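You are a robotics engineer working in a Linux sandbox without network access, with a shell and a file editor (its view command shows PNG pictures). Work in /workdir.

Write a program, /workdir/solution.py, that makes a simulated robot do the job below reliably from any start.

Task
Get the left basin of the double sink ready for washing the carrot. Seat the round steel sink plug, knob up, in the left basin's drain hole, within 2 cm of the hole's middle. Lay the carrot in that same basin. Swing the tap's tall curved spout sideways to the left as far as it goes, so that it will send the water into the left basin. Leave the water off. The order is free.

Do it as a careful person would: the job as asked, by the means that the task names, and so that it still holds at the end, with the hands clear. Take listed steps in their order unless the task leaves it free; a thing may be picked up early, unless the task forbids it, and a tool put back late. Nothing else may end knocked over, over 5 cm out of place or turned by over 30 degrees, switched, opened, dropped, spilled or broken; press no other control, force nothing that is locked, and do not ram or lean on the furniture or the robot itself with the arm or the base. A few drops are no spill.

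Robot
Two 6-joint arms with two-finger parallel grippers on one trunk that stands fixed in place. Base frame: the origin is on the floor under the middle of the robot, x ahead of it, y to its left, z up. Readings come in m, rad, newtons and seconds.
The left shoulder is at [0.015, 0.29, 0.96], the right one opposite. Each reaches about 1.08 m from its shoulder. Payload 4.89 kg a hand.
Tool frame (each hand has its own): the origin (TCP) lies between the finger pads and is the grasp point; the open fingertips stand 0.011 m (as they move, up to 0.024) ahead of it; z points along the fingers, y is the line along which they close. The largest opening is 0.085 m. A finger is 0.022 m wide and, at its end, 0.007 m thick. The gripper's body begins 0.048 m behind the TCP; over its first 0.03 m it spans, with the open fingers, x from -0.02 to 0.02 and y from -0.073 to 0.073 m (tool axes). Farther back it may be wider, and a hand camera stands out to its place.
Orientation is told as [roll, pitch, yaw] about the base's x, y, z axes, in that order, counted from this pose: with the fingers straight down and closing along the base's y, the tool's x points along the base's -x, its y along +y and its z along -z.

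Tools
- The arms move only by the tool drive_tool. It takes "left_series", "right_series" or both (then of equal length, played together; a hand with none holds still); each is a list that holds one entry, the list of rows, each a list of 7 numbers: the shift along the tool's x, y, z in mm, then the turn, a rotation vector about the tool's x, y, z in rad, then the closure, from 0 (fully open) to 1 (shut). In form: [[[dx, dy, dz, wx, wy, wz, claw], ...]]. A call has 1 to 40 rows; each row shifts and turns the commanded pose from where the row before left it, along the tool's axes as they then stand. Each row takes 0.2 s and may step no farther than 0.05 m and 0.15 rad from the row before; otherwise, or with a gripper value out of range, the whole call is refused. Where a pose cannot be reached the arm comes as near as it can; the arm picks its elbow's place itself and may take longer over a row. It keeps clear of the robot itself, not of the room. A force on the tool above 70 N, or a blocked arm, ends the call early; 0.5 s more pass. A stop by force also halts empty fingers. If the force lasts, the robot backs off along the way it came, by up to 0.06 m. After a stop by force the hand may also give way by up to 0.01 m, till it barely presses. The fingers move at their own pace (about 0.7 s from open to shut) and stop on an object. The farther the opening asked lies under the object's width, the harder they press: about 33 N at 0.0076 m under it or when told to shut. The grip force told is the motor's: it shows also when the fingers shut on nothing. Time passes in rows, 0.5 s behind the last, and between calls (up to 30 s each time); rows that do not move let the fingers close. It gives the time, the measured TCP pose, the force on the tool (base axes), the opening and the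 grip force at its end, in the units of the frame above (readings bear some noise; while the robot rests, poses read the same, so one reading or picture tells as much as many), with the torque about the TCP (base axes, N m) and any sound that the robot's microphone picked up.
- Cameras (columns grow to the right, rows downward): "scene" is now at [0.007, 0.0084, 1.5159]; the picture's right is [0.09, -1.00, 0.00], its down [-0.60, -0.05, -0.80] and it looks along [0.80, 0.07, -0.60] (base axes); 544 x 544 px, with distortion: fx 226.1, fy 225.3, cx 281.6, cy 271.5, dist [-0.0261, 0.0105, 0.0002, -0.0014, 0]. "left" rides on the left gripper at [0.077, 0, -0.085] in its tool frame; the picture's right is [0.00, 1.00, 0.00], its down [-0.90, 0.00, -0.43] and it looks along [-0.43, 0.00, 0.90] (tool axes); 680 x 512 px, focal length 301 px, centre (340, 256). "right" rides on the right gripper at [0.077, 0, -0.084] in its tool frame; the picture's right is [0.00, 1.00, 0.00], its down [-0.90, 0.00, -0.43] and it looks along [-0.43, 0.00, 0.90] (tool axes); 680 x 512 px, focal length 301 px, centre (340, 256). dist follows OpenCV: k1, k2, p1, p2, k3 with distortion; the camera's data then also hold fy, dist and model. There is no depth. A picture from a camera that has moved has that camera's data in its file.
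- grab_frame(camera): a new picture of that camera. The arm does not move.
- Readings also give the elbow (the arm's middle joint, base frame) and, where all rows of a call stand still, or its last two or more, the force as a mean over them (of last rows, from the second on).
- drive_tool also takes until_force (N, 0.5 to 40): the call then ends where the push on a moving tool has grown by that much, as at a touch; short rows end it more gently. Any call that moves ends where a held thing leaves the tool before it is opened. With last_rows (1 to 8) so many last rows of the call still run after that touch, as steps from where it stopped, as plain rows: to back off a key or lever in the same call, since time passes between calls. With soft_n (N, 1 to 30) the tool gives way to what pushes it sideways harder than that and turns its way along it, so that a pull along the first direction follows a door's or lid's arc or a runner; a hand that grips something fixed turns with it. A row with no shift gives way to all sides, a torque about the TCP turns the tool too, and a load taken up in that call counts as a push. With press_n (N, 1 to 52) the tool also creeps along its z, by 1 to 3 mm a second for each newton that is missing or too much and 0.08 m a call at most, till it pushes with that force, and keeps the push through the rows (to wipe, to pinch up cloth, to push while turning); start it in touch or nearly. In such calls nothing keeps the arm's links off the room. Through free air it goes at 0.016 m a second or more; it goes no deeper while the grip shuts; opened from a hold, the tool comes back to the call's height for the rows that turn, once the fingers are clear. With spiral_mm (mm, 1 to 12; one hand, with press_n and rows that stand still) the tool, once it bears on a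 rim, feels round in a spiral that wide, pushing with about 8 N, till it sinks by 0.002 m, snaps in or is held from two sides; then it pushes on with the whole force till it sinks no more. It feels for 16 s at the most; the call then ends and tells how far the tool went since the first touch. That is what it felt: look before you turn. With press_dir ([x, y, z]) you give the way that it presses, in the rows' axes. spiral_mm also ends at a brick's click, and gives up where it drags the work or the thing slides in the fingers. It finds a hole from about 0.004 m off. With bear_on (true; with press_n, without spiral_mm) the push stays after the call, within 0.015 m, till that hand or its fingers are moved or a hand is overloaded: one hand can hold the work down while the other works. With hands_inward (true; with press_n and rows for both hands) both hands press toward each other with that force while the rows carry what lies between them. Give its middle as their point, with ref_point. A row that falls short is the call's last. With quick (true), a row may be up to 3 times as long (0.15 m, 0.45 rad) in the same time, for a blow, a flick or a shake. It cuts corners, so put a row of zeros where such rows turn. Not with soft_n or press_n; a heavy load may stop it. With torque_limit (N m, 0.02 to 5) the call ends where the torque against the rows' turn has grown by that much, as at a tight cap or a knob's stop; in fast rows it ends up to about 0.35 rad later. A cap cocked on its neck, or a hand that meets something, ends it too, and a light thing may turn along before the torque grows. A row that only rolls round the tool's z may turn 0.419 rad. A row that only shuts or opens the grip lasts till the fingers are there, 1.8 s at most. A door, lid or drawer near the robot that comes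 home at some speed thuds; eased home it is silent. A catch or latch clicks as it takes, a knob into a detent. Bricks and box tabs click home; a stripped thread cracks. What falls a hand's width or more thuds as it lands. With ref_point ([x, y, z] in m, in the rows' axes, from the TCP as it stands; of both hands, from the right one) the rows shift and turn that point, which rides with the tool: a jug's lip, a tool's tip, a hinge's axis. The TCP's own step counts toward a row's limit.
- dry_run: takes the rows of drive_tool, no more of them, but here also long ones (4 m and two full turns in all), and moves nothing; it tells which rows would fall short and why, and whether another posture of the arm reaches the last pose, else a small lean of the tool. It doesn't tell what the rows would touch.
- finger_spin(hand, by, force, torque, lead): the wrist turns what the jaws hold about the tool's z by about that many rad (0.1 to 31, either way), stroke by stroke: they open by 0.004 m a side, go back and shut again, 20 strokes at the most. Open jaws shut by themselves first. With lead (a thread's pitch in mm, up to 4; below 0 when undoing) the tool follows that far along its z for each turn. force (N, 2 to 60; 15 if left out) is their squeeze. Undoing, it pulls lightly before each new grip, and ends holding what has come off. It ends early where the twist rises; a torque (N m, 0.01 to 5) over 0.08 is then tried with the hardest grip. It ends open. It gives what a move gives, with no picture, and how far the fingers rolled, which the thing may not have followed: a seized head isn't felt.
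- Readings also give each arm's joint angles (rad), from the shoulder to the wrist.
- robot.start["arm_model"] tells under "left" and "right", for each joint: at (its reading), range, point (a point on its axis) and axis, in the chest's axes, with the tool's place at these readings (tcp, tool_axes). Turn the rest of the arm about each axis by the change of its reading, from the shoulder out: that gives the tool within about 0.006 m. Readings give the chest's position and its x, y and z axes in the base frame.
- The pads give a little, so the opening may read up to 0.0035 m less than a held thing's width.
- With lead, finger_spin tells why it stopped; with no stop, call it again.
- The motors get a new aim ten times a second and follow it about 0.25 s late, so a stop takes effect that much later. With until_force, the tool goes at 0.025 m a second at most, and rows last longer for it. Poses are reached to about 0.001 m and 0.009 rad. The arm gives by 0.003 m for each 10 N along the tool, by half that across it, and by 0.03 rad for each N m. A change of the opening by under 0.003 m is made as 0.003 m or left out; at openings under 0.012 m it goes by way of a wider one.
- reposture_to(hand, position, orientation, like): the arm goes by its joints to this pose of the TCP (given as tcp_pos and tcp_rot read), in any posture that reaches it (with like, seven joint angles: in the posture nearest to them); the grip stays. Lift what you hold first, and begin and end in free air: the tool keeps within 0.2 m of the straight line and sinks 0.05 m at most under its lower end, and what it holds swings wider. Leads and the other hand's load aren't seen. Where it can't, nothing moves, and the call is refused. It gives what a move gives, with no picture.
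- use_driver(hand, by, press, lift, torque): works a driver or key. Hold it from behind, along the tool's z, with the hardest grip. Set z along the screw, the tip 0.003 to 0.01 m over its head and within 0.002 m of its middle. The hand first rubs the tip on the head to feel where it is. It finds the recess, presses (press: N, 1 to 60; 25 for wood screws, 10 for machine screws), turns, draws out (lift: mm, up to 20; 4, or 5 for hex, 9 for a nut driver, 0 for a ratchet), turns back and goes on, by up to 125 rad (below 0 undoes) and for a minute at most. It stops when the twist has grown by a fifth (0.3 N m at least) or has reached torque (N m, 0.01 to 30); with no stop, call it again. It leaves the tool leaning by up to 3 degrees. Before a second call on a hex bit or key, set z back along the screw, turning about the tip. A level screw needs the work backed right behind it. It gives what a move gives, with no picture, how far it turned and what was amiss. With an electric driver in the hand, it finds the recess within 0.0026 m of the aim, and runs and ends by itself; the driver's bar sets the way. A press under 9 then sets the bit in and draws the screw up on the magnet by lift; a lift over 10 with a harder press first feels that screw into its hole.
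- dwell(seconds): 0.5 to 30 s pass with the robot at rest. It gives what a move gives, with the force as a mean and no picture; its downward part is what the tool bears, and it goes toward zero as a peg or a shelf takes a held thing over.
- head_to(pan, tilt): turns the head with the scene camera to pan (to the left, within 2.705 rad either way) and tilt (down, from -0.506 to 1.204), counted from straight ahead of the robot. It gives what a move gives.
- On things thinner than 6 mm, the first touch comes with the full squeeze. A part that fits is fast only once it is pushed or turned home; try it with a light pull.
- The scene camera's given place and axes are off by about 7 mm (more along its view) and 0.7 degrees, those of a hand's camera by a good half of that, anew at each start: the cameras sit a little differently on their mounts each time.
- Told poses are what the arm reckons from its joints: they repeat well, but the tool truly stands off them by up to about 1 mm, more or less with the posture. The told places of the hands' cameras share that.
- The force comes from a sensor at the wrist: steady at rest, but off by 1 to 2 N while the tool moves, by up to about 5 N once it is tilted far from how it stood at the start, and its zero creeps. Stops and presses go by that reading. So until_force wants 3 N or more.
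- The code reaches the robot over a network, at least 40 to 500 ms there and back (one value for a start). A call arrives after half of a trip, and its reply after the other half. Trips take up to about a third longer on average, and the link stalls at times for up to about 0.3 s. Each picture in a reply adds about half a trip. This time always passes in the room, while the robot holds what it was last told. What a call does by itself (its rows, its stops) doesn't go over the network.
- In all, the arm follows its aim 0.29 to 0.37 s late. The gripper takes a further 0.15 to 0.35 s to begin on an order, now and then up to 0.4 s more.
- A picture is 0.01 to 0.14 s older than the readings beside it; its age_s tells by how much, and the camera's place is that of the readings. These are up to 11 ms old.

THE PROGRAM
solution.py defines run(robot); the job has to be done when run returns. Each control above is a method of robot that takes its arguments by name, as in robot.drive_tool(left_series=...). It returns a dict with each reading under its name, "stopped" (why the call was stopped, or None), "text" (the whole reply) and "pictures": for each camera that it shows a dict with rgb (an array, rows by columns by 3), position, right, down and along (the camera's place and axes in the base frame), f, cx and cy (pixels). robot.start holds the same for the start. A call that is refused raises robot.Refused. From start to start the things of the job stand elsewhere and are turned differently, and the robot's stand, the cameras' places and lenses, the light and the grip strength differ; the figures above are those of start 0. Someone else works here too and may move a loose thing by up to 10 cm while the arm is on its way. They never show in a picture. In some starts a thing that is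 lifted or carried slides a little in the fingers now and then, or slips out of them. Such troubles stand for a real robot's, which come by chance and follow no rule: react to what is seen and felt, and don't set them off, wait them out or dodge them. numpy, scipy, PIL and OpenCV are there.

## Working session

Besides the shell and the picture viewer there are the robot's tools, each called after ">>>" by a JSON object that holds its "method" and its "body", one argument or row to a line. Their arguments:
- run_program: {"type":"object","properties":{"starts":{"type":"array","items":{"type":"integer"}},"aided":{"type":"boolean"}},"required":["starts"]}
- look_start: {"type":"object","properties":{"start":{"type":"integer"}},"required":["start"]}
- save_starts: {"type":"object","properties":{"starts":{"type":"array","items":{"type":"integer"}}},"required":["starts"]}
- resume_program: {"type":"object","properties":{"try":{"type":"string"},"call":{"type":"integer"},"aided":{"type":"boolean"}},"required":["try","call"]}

Start 0 reads:
time_s: 0.0
left_tcp_pos: [0.3437, 0.1804, 1.3148]
left_tcp_rot: [0.0, 0.0, 0.0]
left_contact_force: [0.0, 0.0, 0.0]
left_torque: [0.0, 0.0, 0.0]
left_grip_width: 0.0852
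left_grasp_force: 0.0
left_joint angles: [0.332, -0.237, 0.0, 1.319, 1.082, 1.571, 0.333]
left_elbow: [-0.037, 0.446, 1.373]
right_tcp_pos: [0.3553, -0.1558, 1.3742]
right_tcp_rot: [0.002, 0.0, 0.0]
right_contact_force: [0.0, 0.0, 0.0]
right_torque: [0.0, 0.0, 0.0]
right_grip_width: 0.0852
right_grasp_force: 0.0
right_joint angles: [0.384, -0.101, 0.0, 1.035, 0.935, 1.569, 0.384]
right_elbow: [0.018, -0.4301, 1.383]
chest position: [0.0001, -0.0002, 0.9599]
chest axes: [[1.0, 0.0, 0.0], [0.0, 1.0, 0.0], [0.0, 0.0, 1.0]]
head pan, tilt: [0.089, 0.646]
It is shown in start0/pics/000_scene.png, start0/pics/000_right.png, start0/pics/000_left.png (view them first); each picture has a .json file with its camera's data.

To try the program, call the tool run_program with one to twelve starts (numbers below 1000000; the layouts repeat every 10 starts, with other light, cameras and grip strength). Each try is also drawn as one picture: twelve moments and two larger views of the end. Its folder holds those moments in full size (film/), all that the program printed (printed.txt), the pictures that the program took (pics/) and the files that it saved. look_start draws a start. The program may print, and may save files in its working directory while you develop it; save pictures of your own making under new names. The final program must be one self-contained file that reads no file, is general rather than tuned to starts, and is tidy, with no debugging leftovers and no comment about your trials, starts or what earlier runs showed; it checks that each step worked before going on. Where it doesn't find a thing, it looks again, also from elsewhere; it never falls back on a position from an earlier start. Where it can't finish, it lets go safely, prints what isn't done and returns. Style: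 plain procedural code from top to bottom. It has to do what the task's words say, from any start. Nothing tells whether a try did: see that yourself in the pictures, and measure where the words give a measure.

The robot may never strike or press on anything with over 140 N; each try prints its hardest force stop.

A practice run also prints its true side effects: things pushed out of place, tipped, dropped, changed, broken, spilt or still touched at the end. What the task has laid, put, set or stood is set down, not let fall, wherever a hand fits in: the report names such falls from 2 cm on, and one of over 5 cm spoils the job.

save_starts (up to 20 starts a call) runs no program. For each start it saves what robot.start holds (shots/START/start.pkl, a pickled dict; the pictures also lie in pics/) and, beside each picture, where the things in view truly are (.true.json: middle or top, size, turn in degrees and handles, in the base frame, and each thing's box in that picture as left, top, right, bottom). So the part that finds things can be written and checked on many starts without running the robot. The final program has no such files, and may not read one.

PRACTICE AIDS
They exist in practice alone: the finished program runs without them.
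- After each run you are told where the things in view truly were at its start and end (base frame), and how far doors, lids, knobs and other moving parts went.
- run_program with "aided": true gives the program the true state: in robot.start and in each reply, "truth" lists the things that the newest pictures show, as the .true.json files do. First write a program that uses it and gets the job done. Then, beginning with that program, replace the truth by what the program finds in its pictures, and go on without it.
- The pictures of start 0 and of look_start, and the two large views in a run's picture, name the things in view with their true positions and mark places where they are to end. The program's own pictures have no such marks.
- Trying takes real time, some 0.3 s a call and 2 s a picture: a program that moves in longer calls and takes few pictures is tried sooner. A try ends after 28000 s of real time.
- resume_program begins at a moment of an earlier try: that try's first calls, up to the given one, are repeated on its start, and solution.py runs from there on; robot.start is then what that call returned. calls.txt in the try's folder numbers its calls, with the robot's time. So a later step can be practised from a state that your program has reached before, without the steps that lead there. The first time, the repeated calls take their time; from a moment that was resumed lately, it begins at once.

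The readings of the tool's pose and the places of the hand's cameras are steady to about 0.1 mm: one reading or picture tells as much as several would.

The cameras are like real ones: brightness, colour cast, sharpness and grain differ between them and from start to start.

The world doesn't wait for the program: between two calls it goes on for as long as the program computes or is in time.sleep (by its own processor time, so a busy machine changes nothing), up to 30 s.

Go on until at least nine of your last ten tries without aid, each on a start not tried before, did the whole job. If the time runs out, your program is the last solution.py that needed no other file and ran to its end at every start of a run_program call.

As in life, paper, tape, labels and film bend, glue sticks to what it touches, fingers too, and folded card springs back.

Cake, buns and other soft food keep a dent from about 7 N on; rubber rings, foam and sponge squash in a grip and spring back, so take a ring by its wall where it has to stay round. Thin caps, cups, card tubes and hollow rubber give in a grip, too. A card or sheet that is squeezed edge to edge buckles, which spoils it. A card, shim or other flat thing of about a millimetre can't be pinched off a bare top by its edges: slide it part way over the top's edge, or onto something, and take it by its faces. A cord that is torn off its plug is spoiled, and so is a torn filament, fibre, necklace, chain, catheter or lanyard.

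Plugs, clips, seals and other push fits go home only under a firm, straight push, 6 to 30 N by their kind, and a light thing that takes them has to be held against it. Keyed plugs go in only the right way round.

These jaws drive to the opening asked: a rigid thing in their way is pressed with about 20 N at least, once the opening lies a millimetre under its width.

```bash
cd /workdir; ls -laR . | head -50; for f in start0/pics/*.json; do echo $f; cat $f; echo; done; nproc; free -g; python3 -V; pip list 2>/dev/null
```

```text
.:
total 16
drwxr-xr-x  4 agent agent 4096 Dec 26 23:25 .
drwxr-xr-x 22 root  root  4096 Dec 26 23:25 ..
drwxr-xr-x  2 agent agent 4096 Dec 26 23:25 pics
drwxr-xr-x  3 agent agent 4096 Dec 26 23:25 start0

./pics:
total 8
drwxr-xr-x 2 agent agent 4096 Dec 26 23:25 .
drwxr-xr-x 4 agent agent 4096 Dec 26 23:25 ..

./start0:
total 12
drwxr-xr-x 3 agent agent 4096 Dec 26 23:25 .
drwxr-xr-x 4 agent agent 4096 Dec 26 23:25 ..
drwxr-xr-x 2 agent agent 4096 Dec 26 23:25 pics

./start0/pics:
total 1280
drwxr-xr-x 2 agent agent   4096 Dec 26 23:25 .
drwxr-xr-x 3 agent agent   4096 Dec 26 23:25 ..
-rw-r--r-- 1 agent agent    190 Jan  1  1970 000_left.json
-rw-r--r-- 1 agent agent 480551 Jan  1  1970 000_left.png
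-rw-r--r-- 1 agent agent    195 Jan  1  1970 000_right.json
-rw-r--r-- 1 agent agent 409514 Jan  1  1970 000_right.png
-rw-r--r-- 1 agent agent    274 Jan  1  1970 000_scene.json
-rw-r--r-- 1 agent agent 396870 Jan  1  1970 000_scene.png
start0/pics/000_left.json
{"position": [0.2666, 0.1794, 1.3992], "right": [0.0, 1.0, -0.0001], "down": [0.9032, 0.0, 0.4291], "along": [0.4291, -0.0002, -0.9032], "f": 301.1, "cx": 340.0, "cy": 256.0, "age_s": 0.031}
start0/pics/000_right.json
{"position": [0.2783, -0.1562, 1.459], "right": [0.0004, 1.0, 0.0021], "down": [0.9026, -0.0012, 0.4303], "along": [0.4303, 0.0017, -0.9026], "f": 301.1, "cx": 340.0, "cy": 256.0, "age_s": 0.036}
start0/pics/000_scene.json
{"position": [0.007, 0.0084, 1.5159], "right": [0.0896, -0.996, 0.0], "down": [-0.5995, -0.054, -0.7985], "along": [0.7953, 0.0716, -0.6019], "f": 226.1, "cx": 281.6, "cy": 271.5, "fy": 225.3, "dist": [-0.0261, 0.0105, 0.0002, -0.0014, 0], "model": "radial", "age_s": 0.048}
2
               total        used        free      shared  buff/cache   available
Mem:               3           0           3           0           0           3
Swap:              0           0           0
Python 3.13.15
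```

View /workdir/start0/pics/000_scene.png

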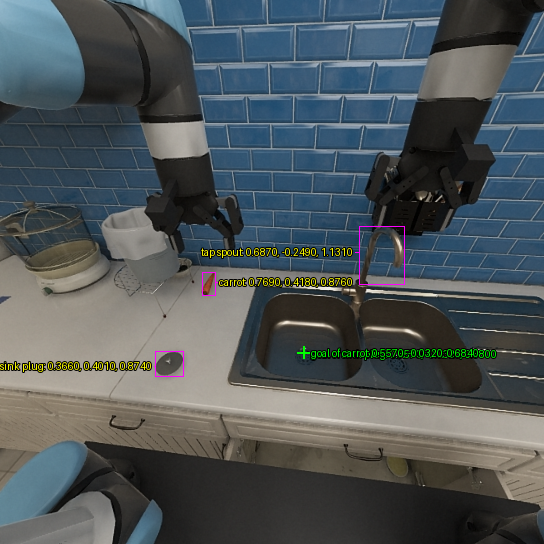

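View /workdir/start0/pics/000_right.png

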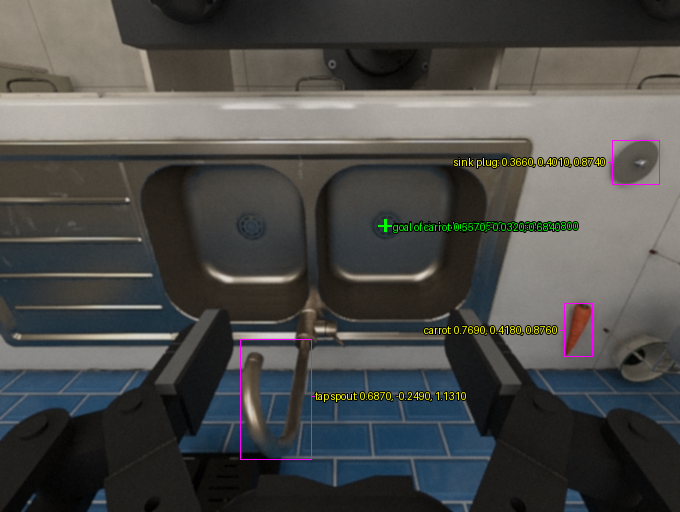

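View /workdir/start0/pics/000_left.png

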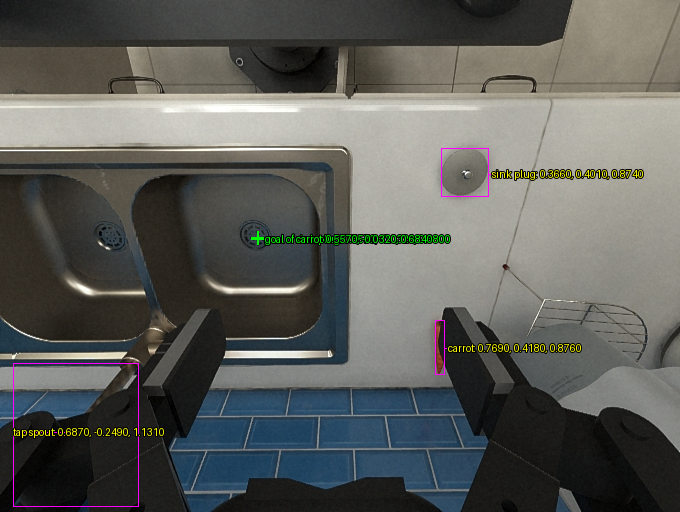

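>>> {"method": "save_starts", "body": {
  "starts": [0,1,2,3,4,5,6,7,8,9,10,11,12,13,14,15,16,17,18,19]
}}

```text
shots/0: start.pkl, pics/000_scene.true.json, pics/000_right.true.json, pics/000_left.true.json
shots/1: start.pkl, pics/000_scene.true.json, pics/000_right.true.json, pics/000_left.true.json
shots/2: start.pkl, pics/000_scene.true.json, pics/000_right.true.json, pics/000_left.true.json
shots/3: start.pkl, pics/000_scene.true.json, pics/000_right.true.json, pics/000_left.true.json
shots/4: start.pkl, pics/000_scene.true.json, pics/000_right.true.json, pics/000_left.true.json
shots/5: start.pkl, pics/000_scene.true.json, pics/000_right.true.json, pics/000_left.true.json
shots/6: start.pkl, pics/000_scene.true.json, pics/000_right.true.json, pics/000_left.true.json
shots/7: start.pkl, pics/000_scene.true.json, pics/000_right.true.json, pics/000_left.true.json
shots/8: start.pkl, pics/000_scene.true.json, pics/000_right.true.json, pics/000_left.true.json
shots/9: start.pkl, pics/000_scene.true.json, pics/000_right.true.json, pics/000_left.true.json
shots/10: start.pkl, pics/000_scene.true.json, pics/000_right.true.json, pics/000_left.true.json
shots/11: start.pkl, pics/000_scene.true.json, pics/000_right.true.json, pics/000_left.true.json
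shots/12: start.pkl, pics/000_scene.true.json, pics/000_right.true.json, pics/000_left.true.json
shots/13: start.pkl, pics/000_scene.true.json, pics/000_right.true.json, pics/000_left.true.json
shots/14: start.pkl, pics/000_scene.true.json, pics/000_right.true.json, pics/000_left.true.json
shots/15: start.pkl, pics/000_scene.true.json, pics/000_right.true.json, pics/000_left.true.json
shots/16: start.pkl, pics/000_scene.true.json, pics/000_right.true.json, pics/000_left.true.json
shots/17: start.pkl, pics/000_scene.true.json, pics/000_right.true.json, pics/000_left.true.json
shots/18: start.pkl, pics/000_scene.true.json, pics/000_right.true.json, pics/000_left.true.json
shots/19: start.pkl, pics/000_scene.true.json, pics/000_right.true.json, pics/000_left.true.json
```

```bash
cd /workdir; ls -R shots/0; cat shots/0/pics/*.true.json; echo; python3 -c "
import pickle,pprint,numpy as np
np.set_printoptions(threshold=10)
d=pickle.load(open('shots/0/start.pkl','rb'))
pprint.pprint(d,width=200)
"; python3 -c "
import numpy, scipy, PIL, cv2
print(numpy.__version__, scipy.__version__, PIL.__version__, cv2.__version__)
try:
    import matplotlib; print(matplotlib.__version__)
except Exception as e: print(e)"
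```

```text
shots/0:
pics
start.pkl

shots/0/pics:
000_left.json
000_left.png
000_left.true.json
000_right.json
000_right.png
000_right.true.json
000_scene.json
000_scene.png
000_scene.true.json
{"time_s": 0.0, "things": [{"name": "sink plug", "centre": [0.366, 0.401, 0.874], "size": [0.066, 0.064, 0.028], "yaw": -23.0, "tilt": 0, "foot_top_z": [0.86, 0.888], "handles": [[0.366, 0.401, 0.884]], "box": [441, 148, 488, 196]}, {"name": "left plug hole", "top": [0.557, -0.032, 0.68], "size": [0.024, 0.024], "yaw": -90.0}, {"name": "carrot", "centre": [0.769, 0.418, 0.876], "size": [0.167, 0.033, 0.032], "yaw": -173.0, "tilt": 0, "foot_top_z": [0.86, 0.892], "box": [435, 320, 444, 374]}, {"name": "left sink basin", "top": [0.557, -0.032, 0.684], "size": [0.255, 0.272], "yaw": -90.0}, {"name": "tap spout", "centre": [0.687, -0.249, 1.131], "handles": [[0.666, -0.257, 1.205]], "moves": "turns", "axis": [0.0, 0.0, 1.0], "pivot": [0.73, -0.234, 0.95], "now": 20.0, "shut_open": [20.0, -45.0], "box": [13, 363, 138, 506]}]}{"time_s": 0.0, "things": [{"name": "sink plug", "centre": [0.366, 0.401, 0.874], "size": [0.066, 0.064, 0.028], "yaw": -23.0, "tilt": 0, "foot_top_z": [0.86, 0.888], "handles": [[0.366, 0.401, 0.884]], "box": [612, 140, 659, 184]}, {"name": "left plug hole", "top": [0.557, -0.032, 0.68], "size": [0.024, 0.024], "yaw": -90.0}, {"name": "carrot", "centre": [0.769, 0.418, 0.876], "size": [0.167, 0.033, 0.032], "yaw": -173.0, "tilt": 0, "foot_top_z": [0.86, 0.892], "box": [564, 303, 592, 356]}, {"name": "left sink basin", "top": [0.557, -0.032, 0.684], "size": [0.255, 0.272], "yaw": -90.0}, {"name": "tap spout", "centre": [0.687, -0.249, 1.131], "handles": [[0.666, -0.257, 1.205]], "moves": "turns", "axis": [0.0, 0.0, 1.0], "pivot": [0.73, -0.234, 0.95], "now": 20.0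, "shut_open": [20.0, -45.0], "box": [240, 339, 311, 459]}]}{"time_s": 0.0, "things": [{"name": "sink plug", "centre": [0.366, 0.401, 0.874], "size": [0.066, 0.064, 0.028], "yaw": -23.0, "tilt": 0, "foot_top_z": [0.86, 0.888], "handles": [[0.366, 0.401, 0.884]], "box": [155, 351, 183, 376]}, {"name": "left plug hole", "top": [0.557, -0.032, 0.68], "size": [0.024, 0.024], "yaw": -90.0}, {"name": "carrot", "centre": [0.769, 0.418, 0.876], "size": [0.167, 0.033, 0.032], "yaw": -173.0, "tilt": 0, "foot_top_z": [0.86, 0.892], "box": [202, 272, 215, 295]}, {"name": "left sink basin", "top": [0.557, -0.032, 0.684], "size": [0.255, 0.272], "yaw": -90.0}, {"name": "tap spout", "centre": [0.687, -0.249, 1.131], "handles": [[0.666, -0.257, 1.205]], "moves": "turns", "axis": [0.0, 0.0, 1.0], "pivot": [0.73, -0.234, 0.95], "now": 20.0, "shut_open": [20.0, -45.0], "box": [359, 226, 404, 284]}]}
{'arm_model': {'left': {'at': [0.33249, -0.23702, 0.0, 1.31982, 1.08245, 1.57062, 0.33283],
                        'axis': [[0.0, 0.0, -1.0], [0.3263, 0.9452, 0.0], [0.0, 0.0, 0.0], [0.3263, 0.9452, 0.0], [-0.3263, -0.9452, 0.0], [0.9452, -0.3263, -0.0003], [0.0004, 0.0001, 1.0]],
                        'point': [[0.06, 0.42, 0.0], [0.015, 0.2896, 0.0], [0.015, 0.2896, 0.0], [-0.0366, 0.446, 0.4131], [0.2907, 0.333, 0.5969], [0.2492, 0.2129, 0.5969], [0.3437, 0.1803, 0.4969]],
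                        'range': [[-2.96706, 2.96706], [-1.65806, 1.95477], [0.0, 0.0], [0.03491, 2.86234], [-1.15192, 4.76475], [-2.96706, 2.96706], [-3.05433, 3.05433]],
                        'slides': [False, False, False, False, False, False, False],
                        'tcp': [0.3437, 0.1802, 0.3548],
                        'tool_axes': [[-1.0, -0.0003, 0.0004], [-0.0003, 1.0, -0.0001], [-0.0004, -0.0001, -1.0]]},
               'right': {'at': [0.38345, -0.10105, 0.0, 1.03463, 0.93515, 1.56923, 0.38345],
                         'axis': [[0.0, 0.0, 1.0], [-0.3742, 0.9274, 0.0], [0.0, 0.0, 0.0], [-0.3742, 0.9274, 0.0], [0.3742, -0.9274, 0.0], [-0.9273, -0.3742, -0.0015], [0.0008, 0.0021, -1.0]],
                         'point': [[0.06, -0.42, 0.0],
                                   [0.0084, -0.292, 0.0],
                                   [0.0084, -0.292, 0.0],
                                   [0.0176, -0.4296, 0.4228],
                                   [0.3098, -0.3117, 0.656],
                                   [0.2623, -0.1939, 0.656],
                                   [0.3551, -0.1563, 0.5562]],
                         'range': [[-2.96706, 2.96706], [-1.65806, 1.95477], [0.0, 0.0], [0.03491, 2.86234], [-1.15192, 4.76475], [-2.96706, 2.96706], [-3.05433, 3.05433]],
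                         'slides': [False, False, False, False, False, False, False],
                         'tcp': [0.3552, -0.156, 0.4142],
                         'tool_axes': [[-1.0, 0.0, -0.0008], [0.0, 1.0, 0.0021], [0.0008, 0.0021, -1.0]]}},
 'chest axes': [[1.0, 0.0, 0.0], [0.0, 1.0, 0.0], [0.0, 0.0, 1.0]],
 'chest position': [0.0001, -0.0002, 0.9599],
 'head pan, tilt': [0.089, 0.646],
 'left_contact_force': [0.0, 0.0, 0.0],
 'left_elbow': [-0.037, 0.446, 1.373],
 'left_grasp_force': 0.0,
 'left_grip_width': 0.0852,
 'left_joint angles': [0.332, -0.237, 0.0, 1.319, 1.082, 1.571, 0.333],
 'left_tcp_pos': [0.3437, 0.1804, 1.3148],
 'left_tcp_rot': [0.0, 0.0, 0.0],
 'left_torque': [0.0, 0.0, 0.0],
 'pictures': {'left': {'age_s': 0.031,
                       'along': array([ 4.291e-01, -2.000e-04, -9.032e-01]),
                       'cx': 340.0,
                       'cy': 256.0,
                       'down': array([0.9032, 0.    , 0.4291]),
                       'f': 301.1,
                       'position': array([0.2666, 0.1794, 1.3992]),
                       'rgb': array([[[ 16,  20,  18],
        [ 25,  27,  26],
        [ 23,  25,  26],
        ...,
        [139, 129, 112],
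        [142, 132, 115],
        [141, 134, 114]],

       [[ 22,  22,  25],
        [ 28,  27,  29],
        [ 25,  26,  26],
        ...,
        [136, 128, 112],
        [139, 133, 116],
        [141, 134, 118]],

       [[ 23,  25,  26],
        [ 25,  26,  28],
        [ 23,  25,  26],
        ...,
        [136, 130, 113],
        [141, 134, 118],
        [132, 125, 109]],

       ...,

       [[  8,   7,  11],
        [ 10,   9,   9],
        [ 10,   8,   7],
        ...,
        [ 25,  25,  23],
        [ 25,  25,  22],
        [ 28,  26,  23]],

       [[  9,   7,   9],
        [  9,   8,   6],
        [  9,   7,   7],
        ...,
        [ 26,  27,  25],
        [ 29,  27,  24],
        [ 28,  27,  22]],

       [[  8,   9,   9],
        [  7,   6,   6],
        [  8,   7,   6],
        ...,
        [ 27,  26,  24],
        [ 29,  28,  24],
        [ 28,  29,  24]]], shape=(512, 680, 3), dtype=uint8),
                       'right': array([ 0.e+00,  1.e+00, -1.e-04])},
              'right': {'age_s': 0.036,
                        'along': array([ 0.4303,  0.0017, -0.9026]),
                        'cx': 340.0,
                        'cy': 256.0,
                        'down': array([ 0.9026, -0.0012,  0.4303]),
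                        'f': 301.1,
                        'position': array([ 0.2783, -0.1562,  1.459 ]),
                        'rgb': array([[[148, 138, 124],
        [148, 139, 125],
        [150, 140, 125],
        ...,
        [ 33,  30,  30],
        [ 34,  31,  30],
        [ 34,  32,  29]],

       [[150, 141, 126],
        [149, 139, 126],
        [150, 140, 125],
        ...,
        [ 33,  30,  29],
        [ 33,  31,  30],
        [ 35,  32,  30]],

       [[149, 140, 125],
        [148, 139, 125],
        [149, 138, 123],
        ...,
        [ 33,  31,  29],
        [ 32,  31,  28],
        [ 35,  33,  30]],

       ...,

       [[ 32,  29,  28],
        [ 29,  28,  26],
        [ 23,  22,  21],
        ...,
        [ 33,  32,  29],
        [ 32,  31,  29],
        [ 32,  31,  28]],

       [[ 30,  27,  26],
        [ 28,  26,  25],
        [ 18,  18,  17],
        ...,
        [ 32,  31,  28],
        [ 32,  30,  28],
        [ 31,  30,  28]],

       [[ 30,  26,  26],
        [ 24,  21,  21],
        [ 11,  12,  10],
        ...,
        [ 32,  32,  29],
        [ 31,  30,  27],
        [ 31,  31,  27]]], shape=(512, 680, 3), dtype=uint8),
                        'right': array([4.0e-04, 1.0e+00, 2.1e-03])},
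              'scene': {'age_s': 0.048,
                        'along': array([ 0.7953,  0.0716, -0.6019]),
                        'cx': 281.6,
                        'cy': 271.5,
                        'dist': array([-0.0261,  0.0105,  0.0002, -0.0014,  0.    ]),
                        'down': array([-0.5995, -0.054 , -0.7985]),
                        'f': 226.1,
                        'fy': 225.3,
                        'model': 'radial',
                        'position': array([0.007 , 0.0084, 1.5159]),
                        'rgb': array([[[145, 183, 203],
        [142, 180, 200],
        [141, 178, 198],
        ...,
        [ 31,  30,  26],
        [ 32,  31,  27],
        [ 33,  32,  29]],

       [[147, 184, 203],
        [144, 180, 200],
        [142, 179, 199],
        ...,
        [ 31,  30,  27],
        [ 33,  32,  29],
        [ 34,  33,  30]],

       [[146, 184, 202],
        [144, 180, 201],
        [143, 180, 200],
        ...,
        [ 30,  29,  27],
        [ 32,  30,  28],
        [ 32,  30,  29]],

       ...,

       [[103, 103, 101],
        [106, 106, 105],
        [107, 107, 106],
        ...,
        [ 20,  20,  19],
        [ 22,  22,  21],
        [ 23,  23,  22]],

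       [[105, 105, 105],
        [108, 108, 107],
        [107, 107, 106],
        ...,
        [ 20,  20,  20],
        [ 23,  22,  21],
        [ 23,  23,  21]],

       [[108, 109, 108],
        [108, 108, 107],
        [107, 106, 106],
        ...,
        [ 16,  17,  17],
        [ 19,  20,  18],
        [ 22,  21,  19]]], shape=(544, 544, 3), dtype=uint8),
                        'right': array([ 0.0896, -0.996 ,  0.    ])}},
 'right_contact_force': [0.0, 0.0, 0.0],
 'right_elbow': [0.018, -0.4301, 1.383],
 'right_grasp_force': 0.0,
 'right_grip_width': 0.0852,
 'right_joint angles': [0.384, -0.101, 0.0, 1.035, 0.935, 1.569, 0.384],
 'right_tcp_pos': [0.3553, -0.1558, 1.3742],
 'right_tcp_rot': [0.002, 0.0, 0.0],
 'right_torque': [0.0, 0.0, 0.0],
 'stopped': None,
 'text': 'time_s: 0.0\n'
         'left_tcp_pos: [0.3437, 0.1804, 1.3148]\n'
         'left_tcp_rot: [0.0, 0.0, 0.0]\n'
         'left_contact_force: [0.0, 0.0, 0.0]\n'
         'left_torque: [0.0, 0.0, 0.0]\n'
         'left_grip_width: 0.0852\n'
         'left_grasp_force: 0.0\n'
         'left_joint angles: [0.332, -0.237, 0.0, 1.319, 1.082, 1.571, 0.333]\n'
         'left_elbow: [-0.037, 0.446, 1.373]\n'
         'right_tcp_pos: [0.3553, -0.1558, 1.3742]\n'
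         'right_tcp_rot: [0.002, 0.0, 0.0]\n'
         'right_contact_force: [0.0, 0.0, 0.0]\n'
         'right_torque: [0.0, 0.0, 0.0]\n'
         'right_grip_width: 0.0852\n'
         'right_grasp_force: 0.0\n'
         'right_joint angles: [0.384, -0.101, 0.0, 1.035, 0.935, 1.569, 0.384]\n'
         'right_elbow: [0.018, -0.4301, 1.383]\n'
         'chest position: [0.0001, -0.0002, 0.9599]\n'
         'chest axes: [[1.0, 0.0, 0.0], [0.0, 1.0, 0.0], [0.0, 0.0, 1.0]]\n'
         'head pan, tilt: [0.089, 0.646]',
 'time_s': 0.0}
2.3.5 1.16.1 12.3.0 4.12.0
No module named 'matplotlib'
```

```bash
cd /workdir; cat > summ.py <<'E'
import json,pickle,glob,numpy as np
for s in range(20):
    d=pickle.load(open(f'shots/{s}/start.pkl','rb'))
    th={}
    for c in ['scene','left','right']:
        for t in json.load(open(f'shots/{s}/pics/000_{c}.true.json'))['things']:
            th.setdefault(t['name'],t)
    print('==',s,d['left_tcp_pos'],d['left_tcp_rot'],d['right_tcp_pos'],d['right_tcp_rot'],d['head pan, tilt'],d['chest position'], d['pictures']['scene']['position'])
    for n,t in th.items():
        t=dict(t);t.pop('box',None);t.pop('name')
        print('   ',n,t)
E
python3 summ.py
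python3 -c "
from PIL import Image
for k in range(2):
  for c,(w,h) in dict(scene=(544,544),left=(680,512),right=(680,512)).items():
    M=Image.new('RGB',(w*3,h*2))
    for i in range(5):
        M.paste(Image.open(f'shots/{k*5+i}/pics/000_{c}.png'),((i%3)*w,(i//3)*h))
    M.save(f'pics/m_{c}_{k}.png')
"
```

```text
== 0 [0.3437, 0.1804, 1.3148] [0.0, 0.0, 0.0] [0.3553, -0.1558, 1.3742] [0.002, 0.0, 0.0] [0.089, 0.646] [0.0001, -0.0002, 0.9599] [0.007  0.0084 1.5159]
    sink plug {'centre': [0.366, 0.401, 0.874], 'size': [0.066, 0.064, 0.028], 'yaw': -23.0, 'tilt': 0, 'foot_top_z': [0.86, 0.888], 'handles': [[0.366, 0.401, 0.884]]}
    left plug hole {'top': [0.557, -0.032, 0.68], 'size': [0.024, 0.024], 'yaw': -90.0}
    carrot {'centre': [0.769, 0.418, 0.876], 'size': [0.167, 0.033, 0.032], 'yaw': -173.0, 'tilt': 0, 'foot_top_z': [0.86, 0.892]}
    left sink basin {'top': [0.557, -0.032, 0.684], 'size': [0.255, 0.272], 'yaw': -90.0}
    tap spout {'centre': [0.687, -0.249, 1.131], 'handles': [[0.666, -0.257, 1.205]], 'moves': 'turns', 'axis': [0.0, 0.0, 1.0], 'pivot': [0.73, -0.234, 0.95], 'now': 20.0, 'shut_open': [20.0, -45.0]}
== 1 [0.3672, 0.1256, 1.3151] [0.0, 0.0, 0.0] [0.3439, -0.1799, 1.3142] [-0.002, -0.003, 0.003] [0.04, 0.778] [-0.0001, -0.0001, 0.9602] [1.3000e-03 3.4000e-03 1.5038e+00]
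    sink plug {'centre': [0.507, 0.396, 0.874], 'size': [0.066, 0.064, 0.028], 'yaw': 147.0, 'tilt': 0, 'foot_top_z': [0.86, 0.888], 'handles': [[0.507, 0.396, 0.884]]}
    left plug hole {'top': [0.557, -0.032, 0.68], 'size': [0.024, 0.024], 'yaw': -90.0}
    carrot {'centre': [0.768, 0.268, 0.876], 'size': [0.167, 0.033, 0.032], 'yaw': -13.0, 'tilt': 0, 'foot_top_z': [0.86, 0.892]}
    left sink basin {'top': [0.557, -0.032, 0.684], 'size': [0.255, 0.272], 'yaw': -90.0}
    tap spout {'centre': [0.687, -0.25, 1.131], 'handles': [[0.666, -0.257, 1.205]], 'moves': 'turns', 'axis': [0.0, 0.0, 1.0], 'pivot': [0.73, -0.234, 0.95], 'now': 20.0, 'shut_open': [20.0, -45.0]}
== 2 [0.3542, 0.1584, 1.3152] [0.0, 0.0, 0.0] [0.3507, -0.1669, 1.3152] [0.002, 0.0, 0.0] [0.162, 0.859] [-0.0001, -0.0, 0.96] [-0.004   0.0134  1.497 ]
    sink plug {'centre': [0.297, 0.234, 0.874], 'size': [0.066, 0.064, 0.028], 'yaw': -83.0, 'tilt': 0, 'foot_top_z': [0.86, 0.888], 'handles': [[0.297, 0.234, 0.884]]}
    left plug hole {'top': [0.557, -0.032, 0.68], 'size': [0.024, 0.024], 'yaw': -90.0}
    carrot {'centre': [0.396, 0.482, 0.876], 'size': [0.167, 0.033, 0.032], 'yaw': -48.0, 'tilt': 0, 'foot_top_z': [0.86, 0.892]}
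    left sink basin {'top': [0.557, -0.032, 0.684], 'size': [0.255, 0.272], 'yaw': -90.0}
    tap spout {'centre': [0.687, -0.25, 1.131], 'handles': [[0.666, -0.257, 1.205]], 'moves': 'turns', 'axis': [0.0, 0.0, 1.0], 'pivot': [0.73, -0.234, 0.95], 'now': 20.0, 'shut_open': [20.0, -45.0]}
== 3 [0.3441, 0.1779, 1.3146] [0.0, 0.002, 0.0] [0.3453, -0.1768, 1.3146] [0.0, 0.0, 0.0] [0.04, 0.759] [-0.0002, -0.0, 0.9601] [0.0024 0.0035 1.5055]
    sink plug {'centre': [0.444, 0.328, 0.874], 'size': [0.066, 0.064, 0.028], 'yaw': 117.0, 'tilt': 0, 'foot_top_z': [0.86, 0.888], 'handles': [[0.444, 0.328, 0.884]]}
    left plug hole {'top': [0.557, -0.032, 0.68], 'size': [0.024, 0.024], 'yaw': -90.0}
    carrot {'centre': [0.739, 0.334, 0.876], 'size': [0.167, 0.033, 0.032], 'yaw': 36.0, 'tilt': 0, 'foot_top_z': [0.86, 0.892]}
    left sink basin {'top': [0.557, -0.032, 0.684], 'size': [0.255, 0.272], 'yaw': -90.0}
    tap spout {'centre': [0.687, -0.25, 1.131], 'handles': [[0.666, -0.257, 1.205]], 'moves': 'turns', 'axis': [0.0, 0.0, 1.0], 'pivot': [0.73, -0.234, 0.95], 'now': 20.0, 'shut_open': [20.0, -45.0]}
== 4 [0.3789, 0.0845, 1.3151] [0.0, 0.0, 0.0] [0.3546, -0.1578, 1.3153] [0.002, 0.0, -0.002] [0.108, 0.628] [-0.0, 0.0001, 0.9599] [0.0075 0.0101 1.5174]
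    sink plug {'centre': [0.543, 0.187, 0.874], 'size': [0.066, 0.064, 0.028], 'yaw': 120.0, 'tilt': 0, 'foot_top_z': [0.86, 0.888], 'handles': [[0.543, 0.187, 0.884]]}
    left plug hole {'top': [0.807, -0.082, 0.68], 'size': [0.024, 0.024], 'yaw': -90.0}
    carrot {'centre': [0.69, 0.381, 0.876], 'size': [0.167, 0.033, 0.032], 'yaw': -86.0, 'tilt': 0, 'foot_top_z': [0.86, 0.892]}
    left sink basin {'top': [0.807, -0.082, 0.684], 'size': [0.255, 0.272], 'yaw': -90.0}
    tap spout {'centre': [0.937, -0.3, 1.131], 'handles': [[0.916, -0.307, 1.205]], 'moves': 'turns', 'axis': [0.0, 0.0, 1.0], 'pivot': [0.98, -0.284, 0.95], 'now': 20.0, 'shut_open': [20.0, -45.0]}
== 5 [0.3677, 0.1236, 1.3591] [0.0, 0.0, 0.0] [0.369, -0.1202, 1.3143] [0.0, 0.0, 0.002] [0.131, 0.756] [0.0, -0.0, 0.9601] [0.0018 0.0115 1.5058]
    sink plug {'centre': [0.319, 0.435, 0.874], 'size': [0.066, 0.064, 0.028], 'yaw': -175.0, 'tilt': 0, 'foot_top_z': [0.86, 0.888], 'handles': [[0.319, 0.435, 0.884]]}
    left plug hole {'top': [0.557, -0.032, 0.68], 'size': [0.024, 0.024], 'yaw': -90.0}
    carrot {'centre': [0.731, 0.328, 0.876], 'size': [0.167, 0.033, 0.032], 'yaw': -78.0, 'tilt': 0, 'foot_top_z': [0.86, 0.892]}
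    left sink basin {'top': [0.557, -0.032, 0.684], 'size': [0.255, 0.272], 'yaw': -90.0}
    tap spout {'centre': [0.687, -0.249, 1.131], 'handles': [[0.666, -0.257, 1.205]], 'moves': 'turns', 'axis': [0.0, 0.0, 1.0], 'pivot': [0.73, -0.234, 0.95], 'now': 20.0, 'shut_open': [20.0, -45.0]}
== 6 [0.3689, 0.1199, 1.3154] [-0.003, -0.002, 0.0] [0.3534, -0.1592, 1.3521] [0.0, 0.0, 0.0] [0.115, 0.719] [-0.0001, 0.0001, 0.96] [0.0038 0.0104 1.5091]
    sink plug {'centre': [0.303, 0.424, 0.874], 'size': [0.066, 0.064, 0.028], 'yaw': -144.0, 'tilt': 0, 'foot_top_z': [0.86, 0.888], 'handles': [[0.303, 0.424, 0.884]]}
    left plug hole {'top': [0.557, -0.032, 0.68], 'size': [0.024, 0.024], 'yaw': -90.0}
    carrot {'centre': [0.587, 0.256, 0.876], 'size': [0.167, 0.033, 0.032], 'yaw': 158.0, 'tilt': 0, 'foot_top_z': [0.86, 0.892]}
    left sink basin {'top': [0.557, -0.032, 0.684], 'size': [0.255, 0.272], 'yaw': -90.0}
    tap spout {'centre': [0.687, -0.25, 1.131], 'handles': [[0.666, -0.257, 1.205]], 'moves': 'turns', 'axis': [0.0, 0.0, 1.0], 'pivot': [0.73, -0.234, 0.95], 'now': 20.0, 'shut_open': [20.0, -45.0]}
== 7 [0.3599, 0.1463, 1.3148] [0.0, 0.0, 0.0] [0.3393, -0.1864, 1.3144] [0.002, 0.002, 0.0] [0.08, 0.756] [0.0, 0.0001, 0.9602] [0.0023 0.0071 1.5058]
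    sink plug {'centre': [0.322, 0.311, 0.874], 'size': [0.066, 0.064, 0.028], 'yaw': 128.0, 'tilt': 0, 'foot_top_z': [0.86, 0.888], 'handles': [[0.322, 0.311, 0.884]]}
    left plug hole {'top': [0.557, -0.032, 0.68], 'size': [0.024, 0.024], 'yaw': -90.0}
    carrot {'centre': [0.718, 0.384, 0.876], 'size': [0.167, 0.033, 0.032], 'yaw': -114.0, 'tilt': 0, 'foot_top_z': [0.86, 0.892]}
    left sink basin {'top': [0.557, -0.032, 0.684], 'size': [0.255, 0.272], 'yaw': -90.0}
    tap spout {'centre': [0.687, -0.25, 1.131], 'handles': [[0.666, -0.257, 1.205]], 'moves': 'turns', 'axis': [0.0, 0.0, 1.0], 'pivot': [0.73, -0.234, 0.95], 'now': 20.0, 'shut_open': [20.0, -45.0]}
== 8 [0.357, 0.1521, 1.315] [0.0, 0.0, 0.0] [0.3706, -0.1143, 1.338] [0.0, 0.0, 0.0] [0.169, 0.773] [0.0001, -0.0, 0.9598] [5.0000e-04 1.4700e-02 1.5044e+00]
    sink plug {'centre': [0.313, 0.379, 0.874], 'size': [0.066, 0.064, 0.028], 'yaw': 145.0, 'tilt': 0, 'foot_top_z': [0.86, 0.888], 'handles': [[0.313, 0.379, 0.884]]}
    left plug hole {'top': [0.557, 0.019, 0.68], 'size': [0.024, 0.024], 'yaw': -90.0}
    carrot {'centre': [0.631, 0.42, 0.876], 'size': [0.167, 0.033, 0.032], 'yaw': -124.0, 'tilt': 0, 'foot_top_z': [0.86, 0.892]}
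    left sink basin {'top': [0.557, 0.019, 0.684], 'size': [0.255, 0.272], 'yaw': -90.0}
    tap spout {'centre': [0.687, -0.199, 1.131], 'handles': [[0.666, -0.207, 1.205]], 'moves': 'turns', 'axis': [0.0, 0.0, 1.0], 'pivot': [0.73, -0.184, 0.95], 'now': 20.0, 'shut_open': [20.0, -45.0]}
== 9 [0.3477, 0.1716, 1.3668] [0.0, 0.0, -0.002] [0.3635, -0.1357, 1.3495] [0.0, 0.0, 0.0] [0.026, 0.688] [0.0, 0.0001, 0.9601] [0.0057 0.0024 1.512 ]
    sink plug {'centre': [0.433, 0.328, 0.874], 'size': [0.066, 0.064, 0.028], 'yaw': 37.0, 'tilt': 0, 'foot_top_z': [0.86, 0.888], 'handles': [[0.433, 0.328, 0.884]]}
    left plug hole {'top': [0.557, -0.032, 0.68], 'size': [0.024, 0.024], 'yaw': -90.0}
    carrot {'centre': [0.579, 0.39, 0.876], 'size': [0.167, 0.033, 0.032], 'yaw': -9.0, 'tilt': 0, 'foot_top_z': [0.86, 0.892]}
    left sink basin {'top': [0.557, -0.032, 0.684], 'size': [0.255, 0.272], 'yaw': -90.0}
    tap spout {'centre': [0.687, -0.25, 1.131], 'handles': [[0.666, -0.257, 1.205]], 'moves': 'turns', 'axis': [0.0, 0.0, 1.0], 'pivot': [0.73, -0.234, 0.95], 'now': 20.0, 'shut_open': [20.0, -45.0]}
== 10 [0.3478, 0.1723, 1.3585] [0.0, 0.0, 0.0] [0.3633, -0.1357, 1.3155] [0.002, -0.002, 0.0] [0.07, 0.815] [-0.0002, 0.0001, 0.9602] [-7.0000e-04  5.9000e-03  1.5007e+00]
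    sink plug {'centre': [0.366, 0.401, 0.874], 'size': [0.066, 0.064, 0.028], 'yaw': -23.0, 'tilt': 0, 'foot_top_z': [0.86, 0.888], 'handles': [[0.366, 0.401, 0.884]]}
    left plug hole {'top': [0.557, -0.032, 0.68], 'size': [0.024, 0.024], 'yaw': -90.0}
    carrot {'centre': [0.769, 0.418, 0.876], 'size': [0.167, 0.033, 0.032], 'yaw': -173.0, 'tilt': 0, 'foot_top_z': [0.86, 0.892]}
    left sink basin {'top': [0.557, -0.032, 0.684], 'size': [0.255, 0.272], 'yaw': -90.0}
    tap spout {'centre': [0.687, -0.25, 1.131], 'handles': [[0.666, -0.257, 1.205]], 'moves': 'turns', 'axis': [0.0, 0.0, 1.0], 'pivot': [0.73, -0.234, 0.95], 'now': 20.0, 'shut_open': [20.0, -45.0]}
== 11 [0.3614, 0.1423, 1.3145] [0.002, 0.0, 0.002] [0.3457, -0.1759, 1.3683] [0.002, 0.0, 0.0] [0.08, 0.81] [0.0001, -0.0002, 0.9598] [-5.0000e-04  6.8000e-03  1.5011e+00]
    sink plug {'centre': [0.507, 0.396, 0.874], 'size': [0.066, 0.064, 0.028], 'yaw': 147.0, 'tilt': 0, 'foot_top_z': [0.86, 0.888], 'handles': [[0.507, 0.396, 0.884]]}
    left plug hole {'top': [0.557, -0.032, 0.68], 'size': [0.024, 0.024], 'yaw': -90.0}
    carrot {'centre': [0.768, 0.268, 0.876], 'size': [0.167, 0.033, 0.032], 'yaw': -13.0, 'tilt': 0, 'foot_top_z': [0.86, 0.892]}
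    left sink basin {'top': [0.557, -0.032, 0.684], 'size': [0.255, 0.272], 'yaw': -90.0}
    tap spout {'centre': [0.687, -0.249, 1.131], 'handles': [[0.666, -0.257, 1.205]], 'moves': 'turns', 'axis': [0.0, 0.0, 1.0], 'pivot': [0.73, -0.234, 0.95], 'now': 20.0, 'shut_open': [20.0, -45.0]}
== 12 [0.3594, 0.1465, 1.3427] [0.0, 0.0, -0.002] [0.3386, -0.1898, 1.3145] [0.0, 0.0, 0.0] [0.147, 0.724] [-0.0001, -0.0, 0.9598] [0.0031 0.0131 1.5087]
    sink plug {'centre': [0.297, 0.234, 0.874], 'size': [0.066, 0.064, 0.028], 'yaw': -83.0, 'tilt': 0, 'foot_top_z': [0.86, 0.888], 'handles': [[0.297, 0.234, 0.884]]}
    left plug hole {'top': [0.557, -0.032, 0.68], 'size': [0.024, 0.024], 'yaw': -90.0}
    carrot {'centre': [0.396, 0.482, 0.876], 'size': [0.167, 0.033, 0.032], 'yaw': -48.0, 'tilt': 0, 'foot_top_z': [0.86, 0.892]}
    left sink basin {'top': [0.557, -0.032, 0.684], 'size': [0.255, 0.272], 'yaw': -90.0}
    tap spout {'centre': [0.687, -0.25, 1.131], 'handles': [[0.666, -0.257, 1.205]], 'moves': 'turns', 'axis': [0.0, 0.0, 1.0], 'pivot': [0.73, -0.234, 0.95], 'now': 20.0, 'shut_open': [20.0, -45.0]}
== 13 [0.3685, 0.1226, 1.3757] [0.0, -0.002, 0.0] [0.3414, -0.184, 1.3672] [0.002, -0.002, 0.0] [0.066, 0.632] [-0.0001, -0.0, 0.9599] [0.0077 0.0062 1.5172]
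    sink plug {'centre': [0.444, 0.328, 0.874], 'size': [0.066, 0.064, 0.028], 'yaw': 117.0, 'tilt': 0, 'foot_top_z': [0.86, 0.888], 'handles': [[0.444, 0.328, 0.884]]}
    left plug hole {'top': [0.557, -0.032, 0.68], 'size': [0.024, 0.024], 'yaw': -90.0}
    carrot {'centre': [0.739, 0.334, 0.876], 'size': [0.167, 0.033, 0.032], 'yaw': 36.0, 'tilt': 0, 'foot_top_z': [0.86, 0.892]}
    left sink basin {'top': [0.557, -0.032, 0.684], 'size': [0.255, 0.272], 'yaw': -90.0}
    tap spout {'centre': [0.687, -0.249, 1.131], 'handles': [[0.666, -0.257, 1.205]], 'moves': 'turns', 'axis': [0.0, 0.0, 1.0], 'pivot': [0.73, -0.234, 0.95], 'now': 20.0, 'shut_open': [20.0, -45.0]}
== 14 [0.3641, 0.1353, 1.3718] [0.0, 0.0, 0.0] [0.3415, -0.1846, 1.315] [0.0, 0.0, 0.0] [0.089, 0.766] [0.0, 0.0, 0.9601] [0.0017 0.0079 1.5049]
    sink plug {'centre': [0.543, 0.187, 0.874], 'size': [0.066, 0.064, 0.028], 'yaw': 120.0, 'tilt': 0, 'foot_top_z': [0.86, 0.888], 'handles': [[0.543, 0.187, 0.884]]}
    left plug hole {'top': [0.807, -0.082, 0.68], 'size': [0.024, 0.024], 'yaw': -90.0}
    carrot {'centre': [0.69, 0.381, 0.876], 'size': [0.167, 0.033, 0.032], 'yaw': -86.0, 'tilt': 0, 'foot_top_z': [0.86, 0.892]}
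    left sink basin {'top': [0.807, -0.082, 0.684], 'size': [0.255, 0.272], 'yaw': -90.0}
    tap spout {'centre': [0.937, -0.3, 1.131], 'handles': [[0.916, -0.307, 1.205]], 'moves': 'turns', 'axis': [0.0, 0.0, 1.0], 'pivot': [0.98, -0.284, 0.95], 'now': 20.0, 'shut_open': [20.0, -45.0]}
== 15 [0.3474, 0.1724, 1.3714] [0.0, 0.0, -0.002] [0.3444, -0.1793, 1.3406] [0.0, 0.0, 0.002] [0.098, 0.805] [-0.0, -0.0002, 0.96] [-4.0000e-04  8.4000e-03  1.5015e+00]
    sink plug {'centre': [0.319, 0.435, 0.874], 'size': [0.066, 0.064, 0.028], 'yaw': -175.0, 'tilt': 0, 'foot_top_z': [0.86, 0.888], 'handles': [[0.319, 0.435, 0.884]]}
    left plug hole {'top': [0.557, -0.032, 0.68], 'size': [0.024, 0.024], 'yaw': -90.0}
    carrot {'centre': [0.731, 0.328, 0.876], 'size': [0.167, 0.033, 0.032], 'yaw': -78.0, 'tilt': 0, 'foot_top_z': [0.86, 0.892]}
    left sink basin {'top': [0.557, -0.032, 0.684], 'size': [0.255, 0.272], 'yaw': -90.0}
    tap spout {'centre': [0.687, -0.25, 1.131], 'handles': [[0.666, -0.257, 1.205]], 'moves': 'turns', 'axis': [0.0, 0.0, 1.0], 'pivot': [0.73, -0.234, 0.95], 'now': 20.0, 'shut_open': [20.0, -45.0]}
== 16 [0.3718, 0.1101, 1.3147] [0.0, 0.0, 0.0] [0.3666, -0.1268, 1.3148] [0.0, 0.0, 0.0] [0.093, 0.817] [-0.0001, 0.0, 0.9599] [-9.0000e-04  7.8000e-03  1.5005e+00]
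    sink plug {'centre': [0.303, 0.424, 0.874], 'size': [0.066, 0.064, 0.028], 'yaw': -144.0, 'tilt': 0, 'foot_top_z': [0.86, 0.888], 'handles': [[0.303, 0.424, 0.884]]}
    left plug hole {'top': [0.557, -0.032, 0.68], 'size': [0.024, 0.024], 'yaw': -90.0}
    carrot {'centre': [0.587, 0.256, 0.876], 'size': [0.167, 0.033, 0.032], 'yaw': 158.0, 'tilt': 0, 'foot_top_z': [0.86, 0.892]}
    left sink basin {'top': [0.557, -0.032, 0.684], 'size': [0.255, 0.272], 'yaw': -90.0}
    tap spout {'centre': [0.687, -0.25, 1.131], 'handles': [[0.666, -0.257, 1.205]], 'moves': 'turns', 'axis': [0.0, 0.0, 1.0], 'pivot': [0.73, -0.234, 0.95], 'now': 20.0, 'shut_open': [20.0, -45.0]}
== 17 [0.3568, 0.154, 1.3151] [-0.005, -0.002, 0.005] [0.3378, -0.191, 1.3146] [0.0, 0.0, 0.0] [0.042, 0.738] [-0.0, -0.0001, 0.96] [0.0033 0.0038 1.5074]
    sink plug {'centre': [0.322, 0.311, 0.874], 'size': [0.066, 0.064, 0.028], 'yaw': 128.0, 'tilt': 0, 'foot_top_z': [0.86, 0.888], 'handles': [[0.322, 0.311, 0.884]]}
    left plug hole {'top': [0.557, -0.032, 0.68], 'size': [0.024, 0.024], 'yaw': -90.0}
    carrot {'centre': [0.718, 0.384, 0.876], 'size': [0.167, 0.033, 0.032], 'yaw': -114.0, 'tilt': 0, 'foot_top_z': [0.86, 0.892]}
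    left sink basin {'top': [0.557, -0.032, 0.684], 'size': [0.255, 0.272], 'yaw': -90.0}
    tap spout {'centre': [0.687, -0.25, 1.131], 'handles': [[0.666, -0.257, 1.205]], 'moves': 'turns', 'axis': [0.0, 0.0, 1.0], 'pivot': [0.73, -0.234, 0.95], 'now': 20.0, 'shut_open': [20.0, -45.0]}
== 18 [0.3347, 0.1962, 1.3149] [0.0, 0.0, 0.0] [0.359, -0.1462, 1.3593] [0.004, -0.002, 0.0] [0.159, 0.721] [-0.0001, -0.0, 0.96] [0.0032 0.0143 1.509 ]
    sink plug {'centre': [0.313, 0.379, 0.874], 'size': [0.066, 0.064, 0.028], 'yaw': 145.0, 'tilt': 0, 'foot_top_z': [0.86, 0.888], 'handles': [[0.313, 0.379, 0.884]]}
    left plug hole {'top': [0.557, 0.019, 0.68], 'size': [0.024, 0.024], 'yaw': -90.0}
    carrot {'centre': [0.631, 0.42, 0.876], 'size': [0.167, 0.033, 0.032], 'yaw': -124.0, 'tilt': 0, 'foot_top_z': [0.86, 0.892]}
    left sink basin {'top': [0.557, 0.019, 0.684], 'size': [0.255, 0.272], 'yaw': -90.0}
    tap spout {'centre': [0.687, -0.199, 1.131], 'handles': [[0.666, -0.207, 1.205]], 'moves': 'turns', 'axis': [0.0, 0.0, 1.0], 'pivot': [0.73, -0.184, 0.95], 'now': 20.0, 'shut_open': [20.0, -45.0]}
== 19 [0.3702, 0.1166, 1.3151] [0.0, 0.0, 0.0] [0.3429, -0.1817, 1.3149] [0.0, 0.0, -0.002] [0.058, 0.705] [0.0002, 0.0, 0.9602] [0.0048 0.0052 1.5104]
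    sink plug {'centre': [0.433, 0.328, 0.874], 'size': [0.066, 0.064, 0.028], 'yaw': 37.0, 'tilt': 0, 'foot_top_z': [0.86, 0.888], 'handles': [[0.433, 0.328, 0.884]]}
    left plug hole {'top': [0.557, -0.032, 0.68], 'size': [0.024, 0.024], 'yaw': -90.0}
    carrot {'centre': [0.579, 0.39, 0.876], 'size': [0.167, 0.033, 0.032], 'yaw': -9.0, 'tilt': 0, 'foot_top_z': [0.86, 0.892]}
    left sink basin {'top': [0.557, -0.032, 0.684], 'size': [0.255, 0.272], 'yaw': -90.0}
    tap spout {'centre': [0.687, -0.25, 1.131], 'handles': [[0.666, -0.257, 1.205]], 'moves': 'turns', 'axis': [0.0, 0.0, 1.0], 'pivot': [0.73, -0.234, 0.95], 'now': 20.0, 'shut_open': [20.0, -45.0]}
```

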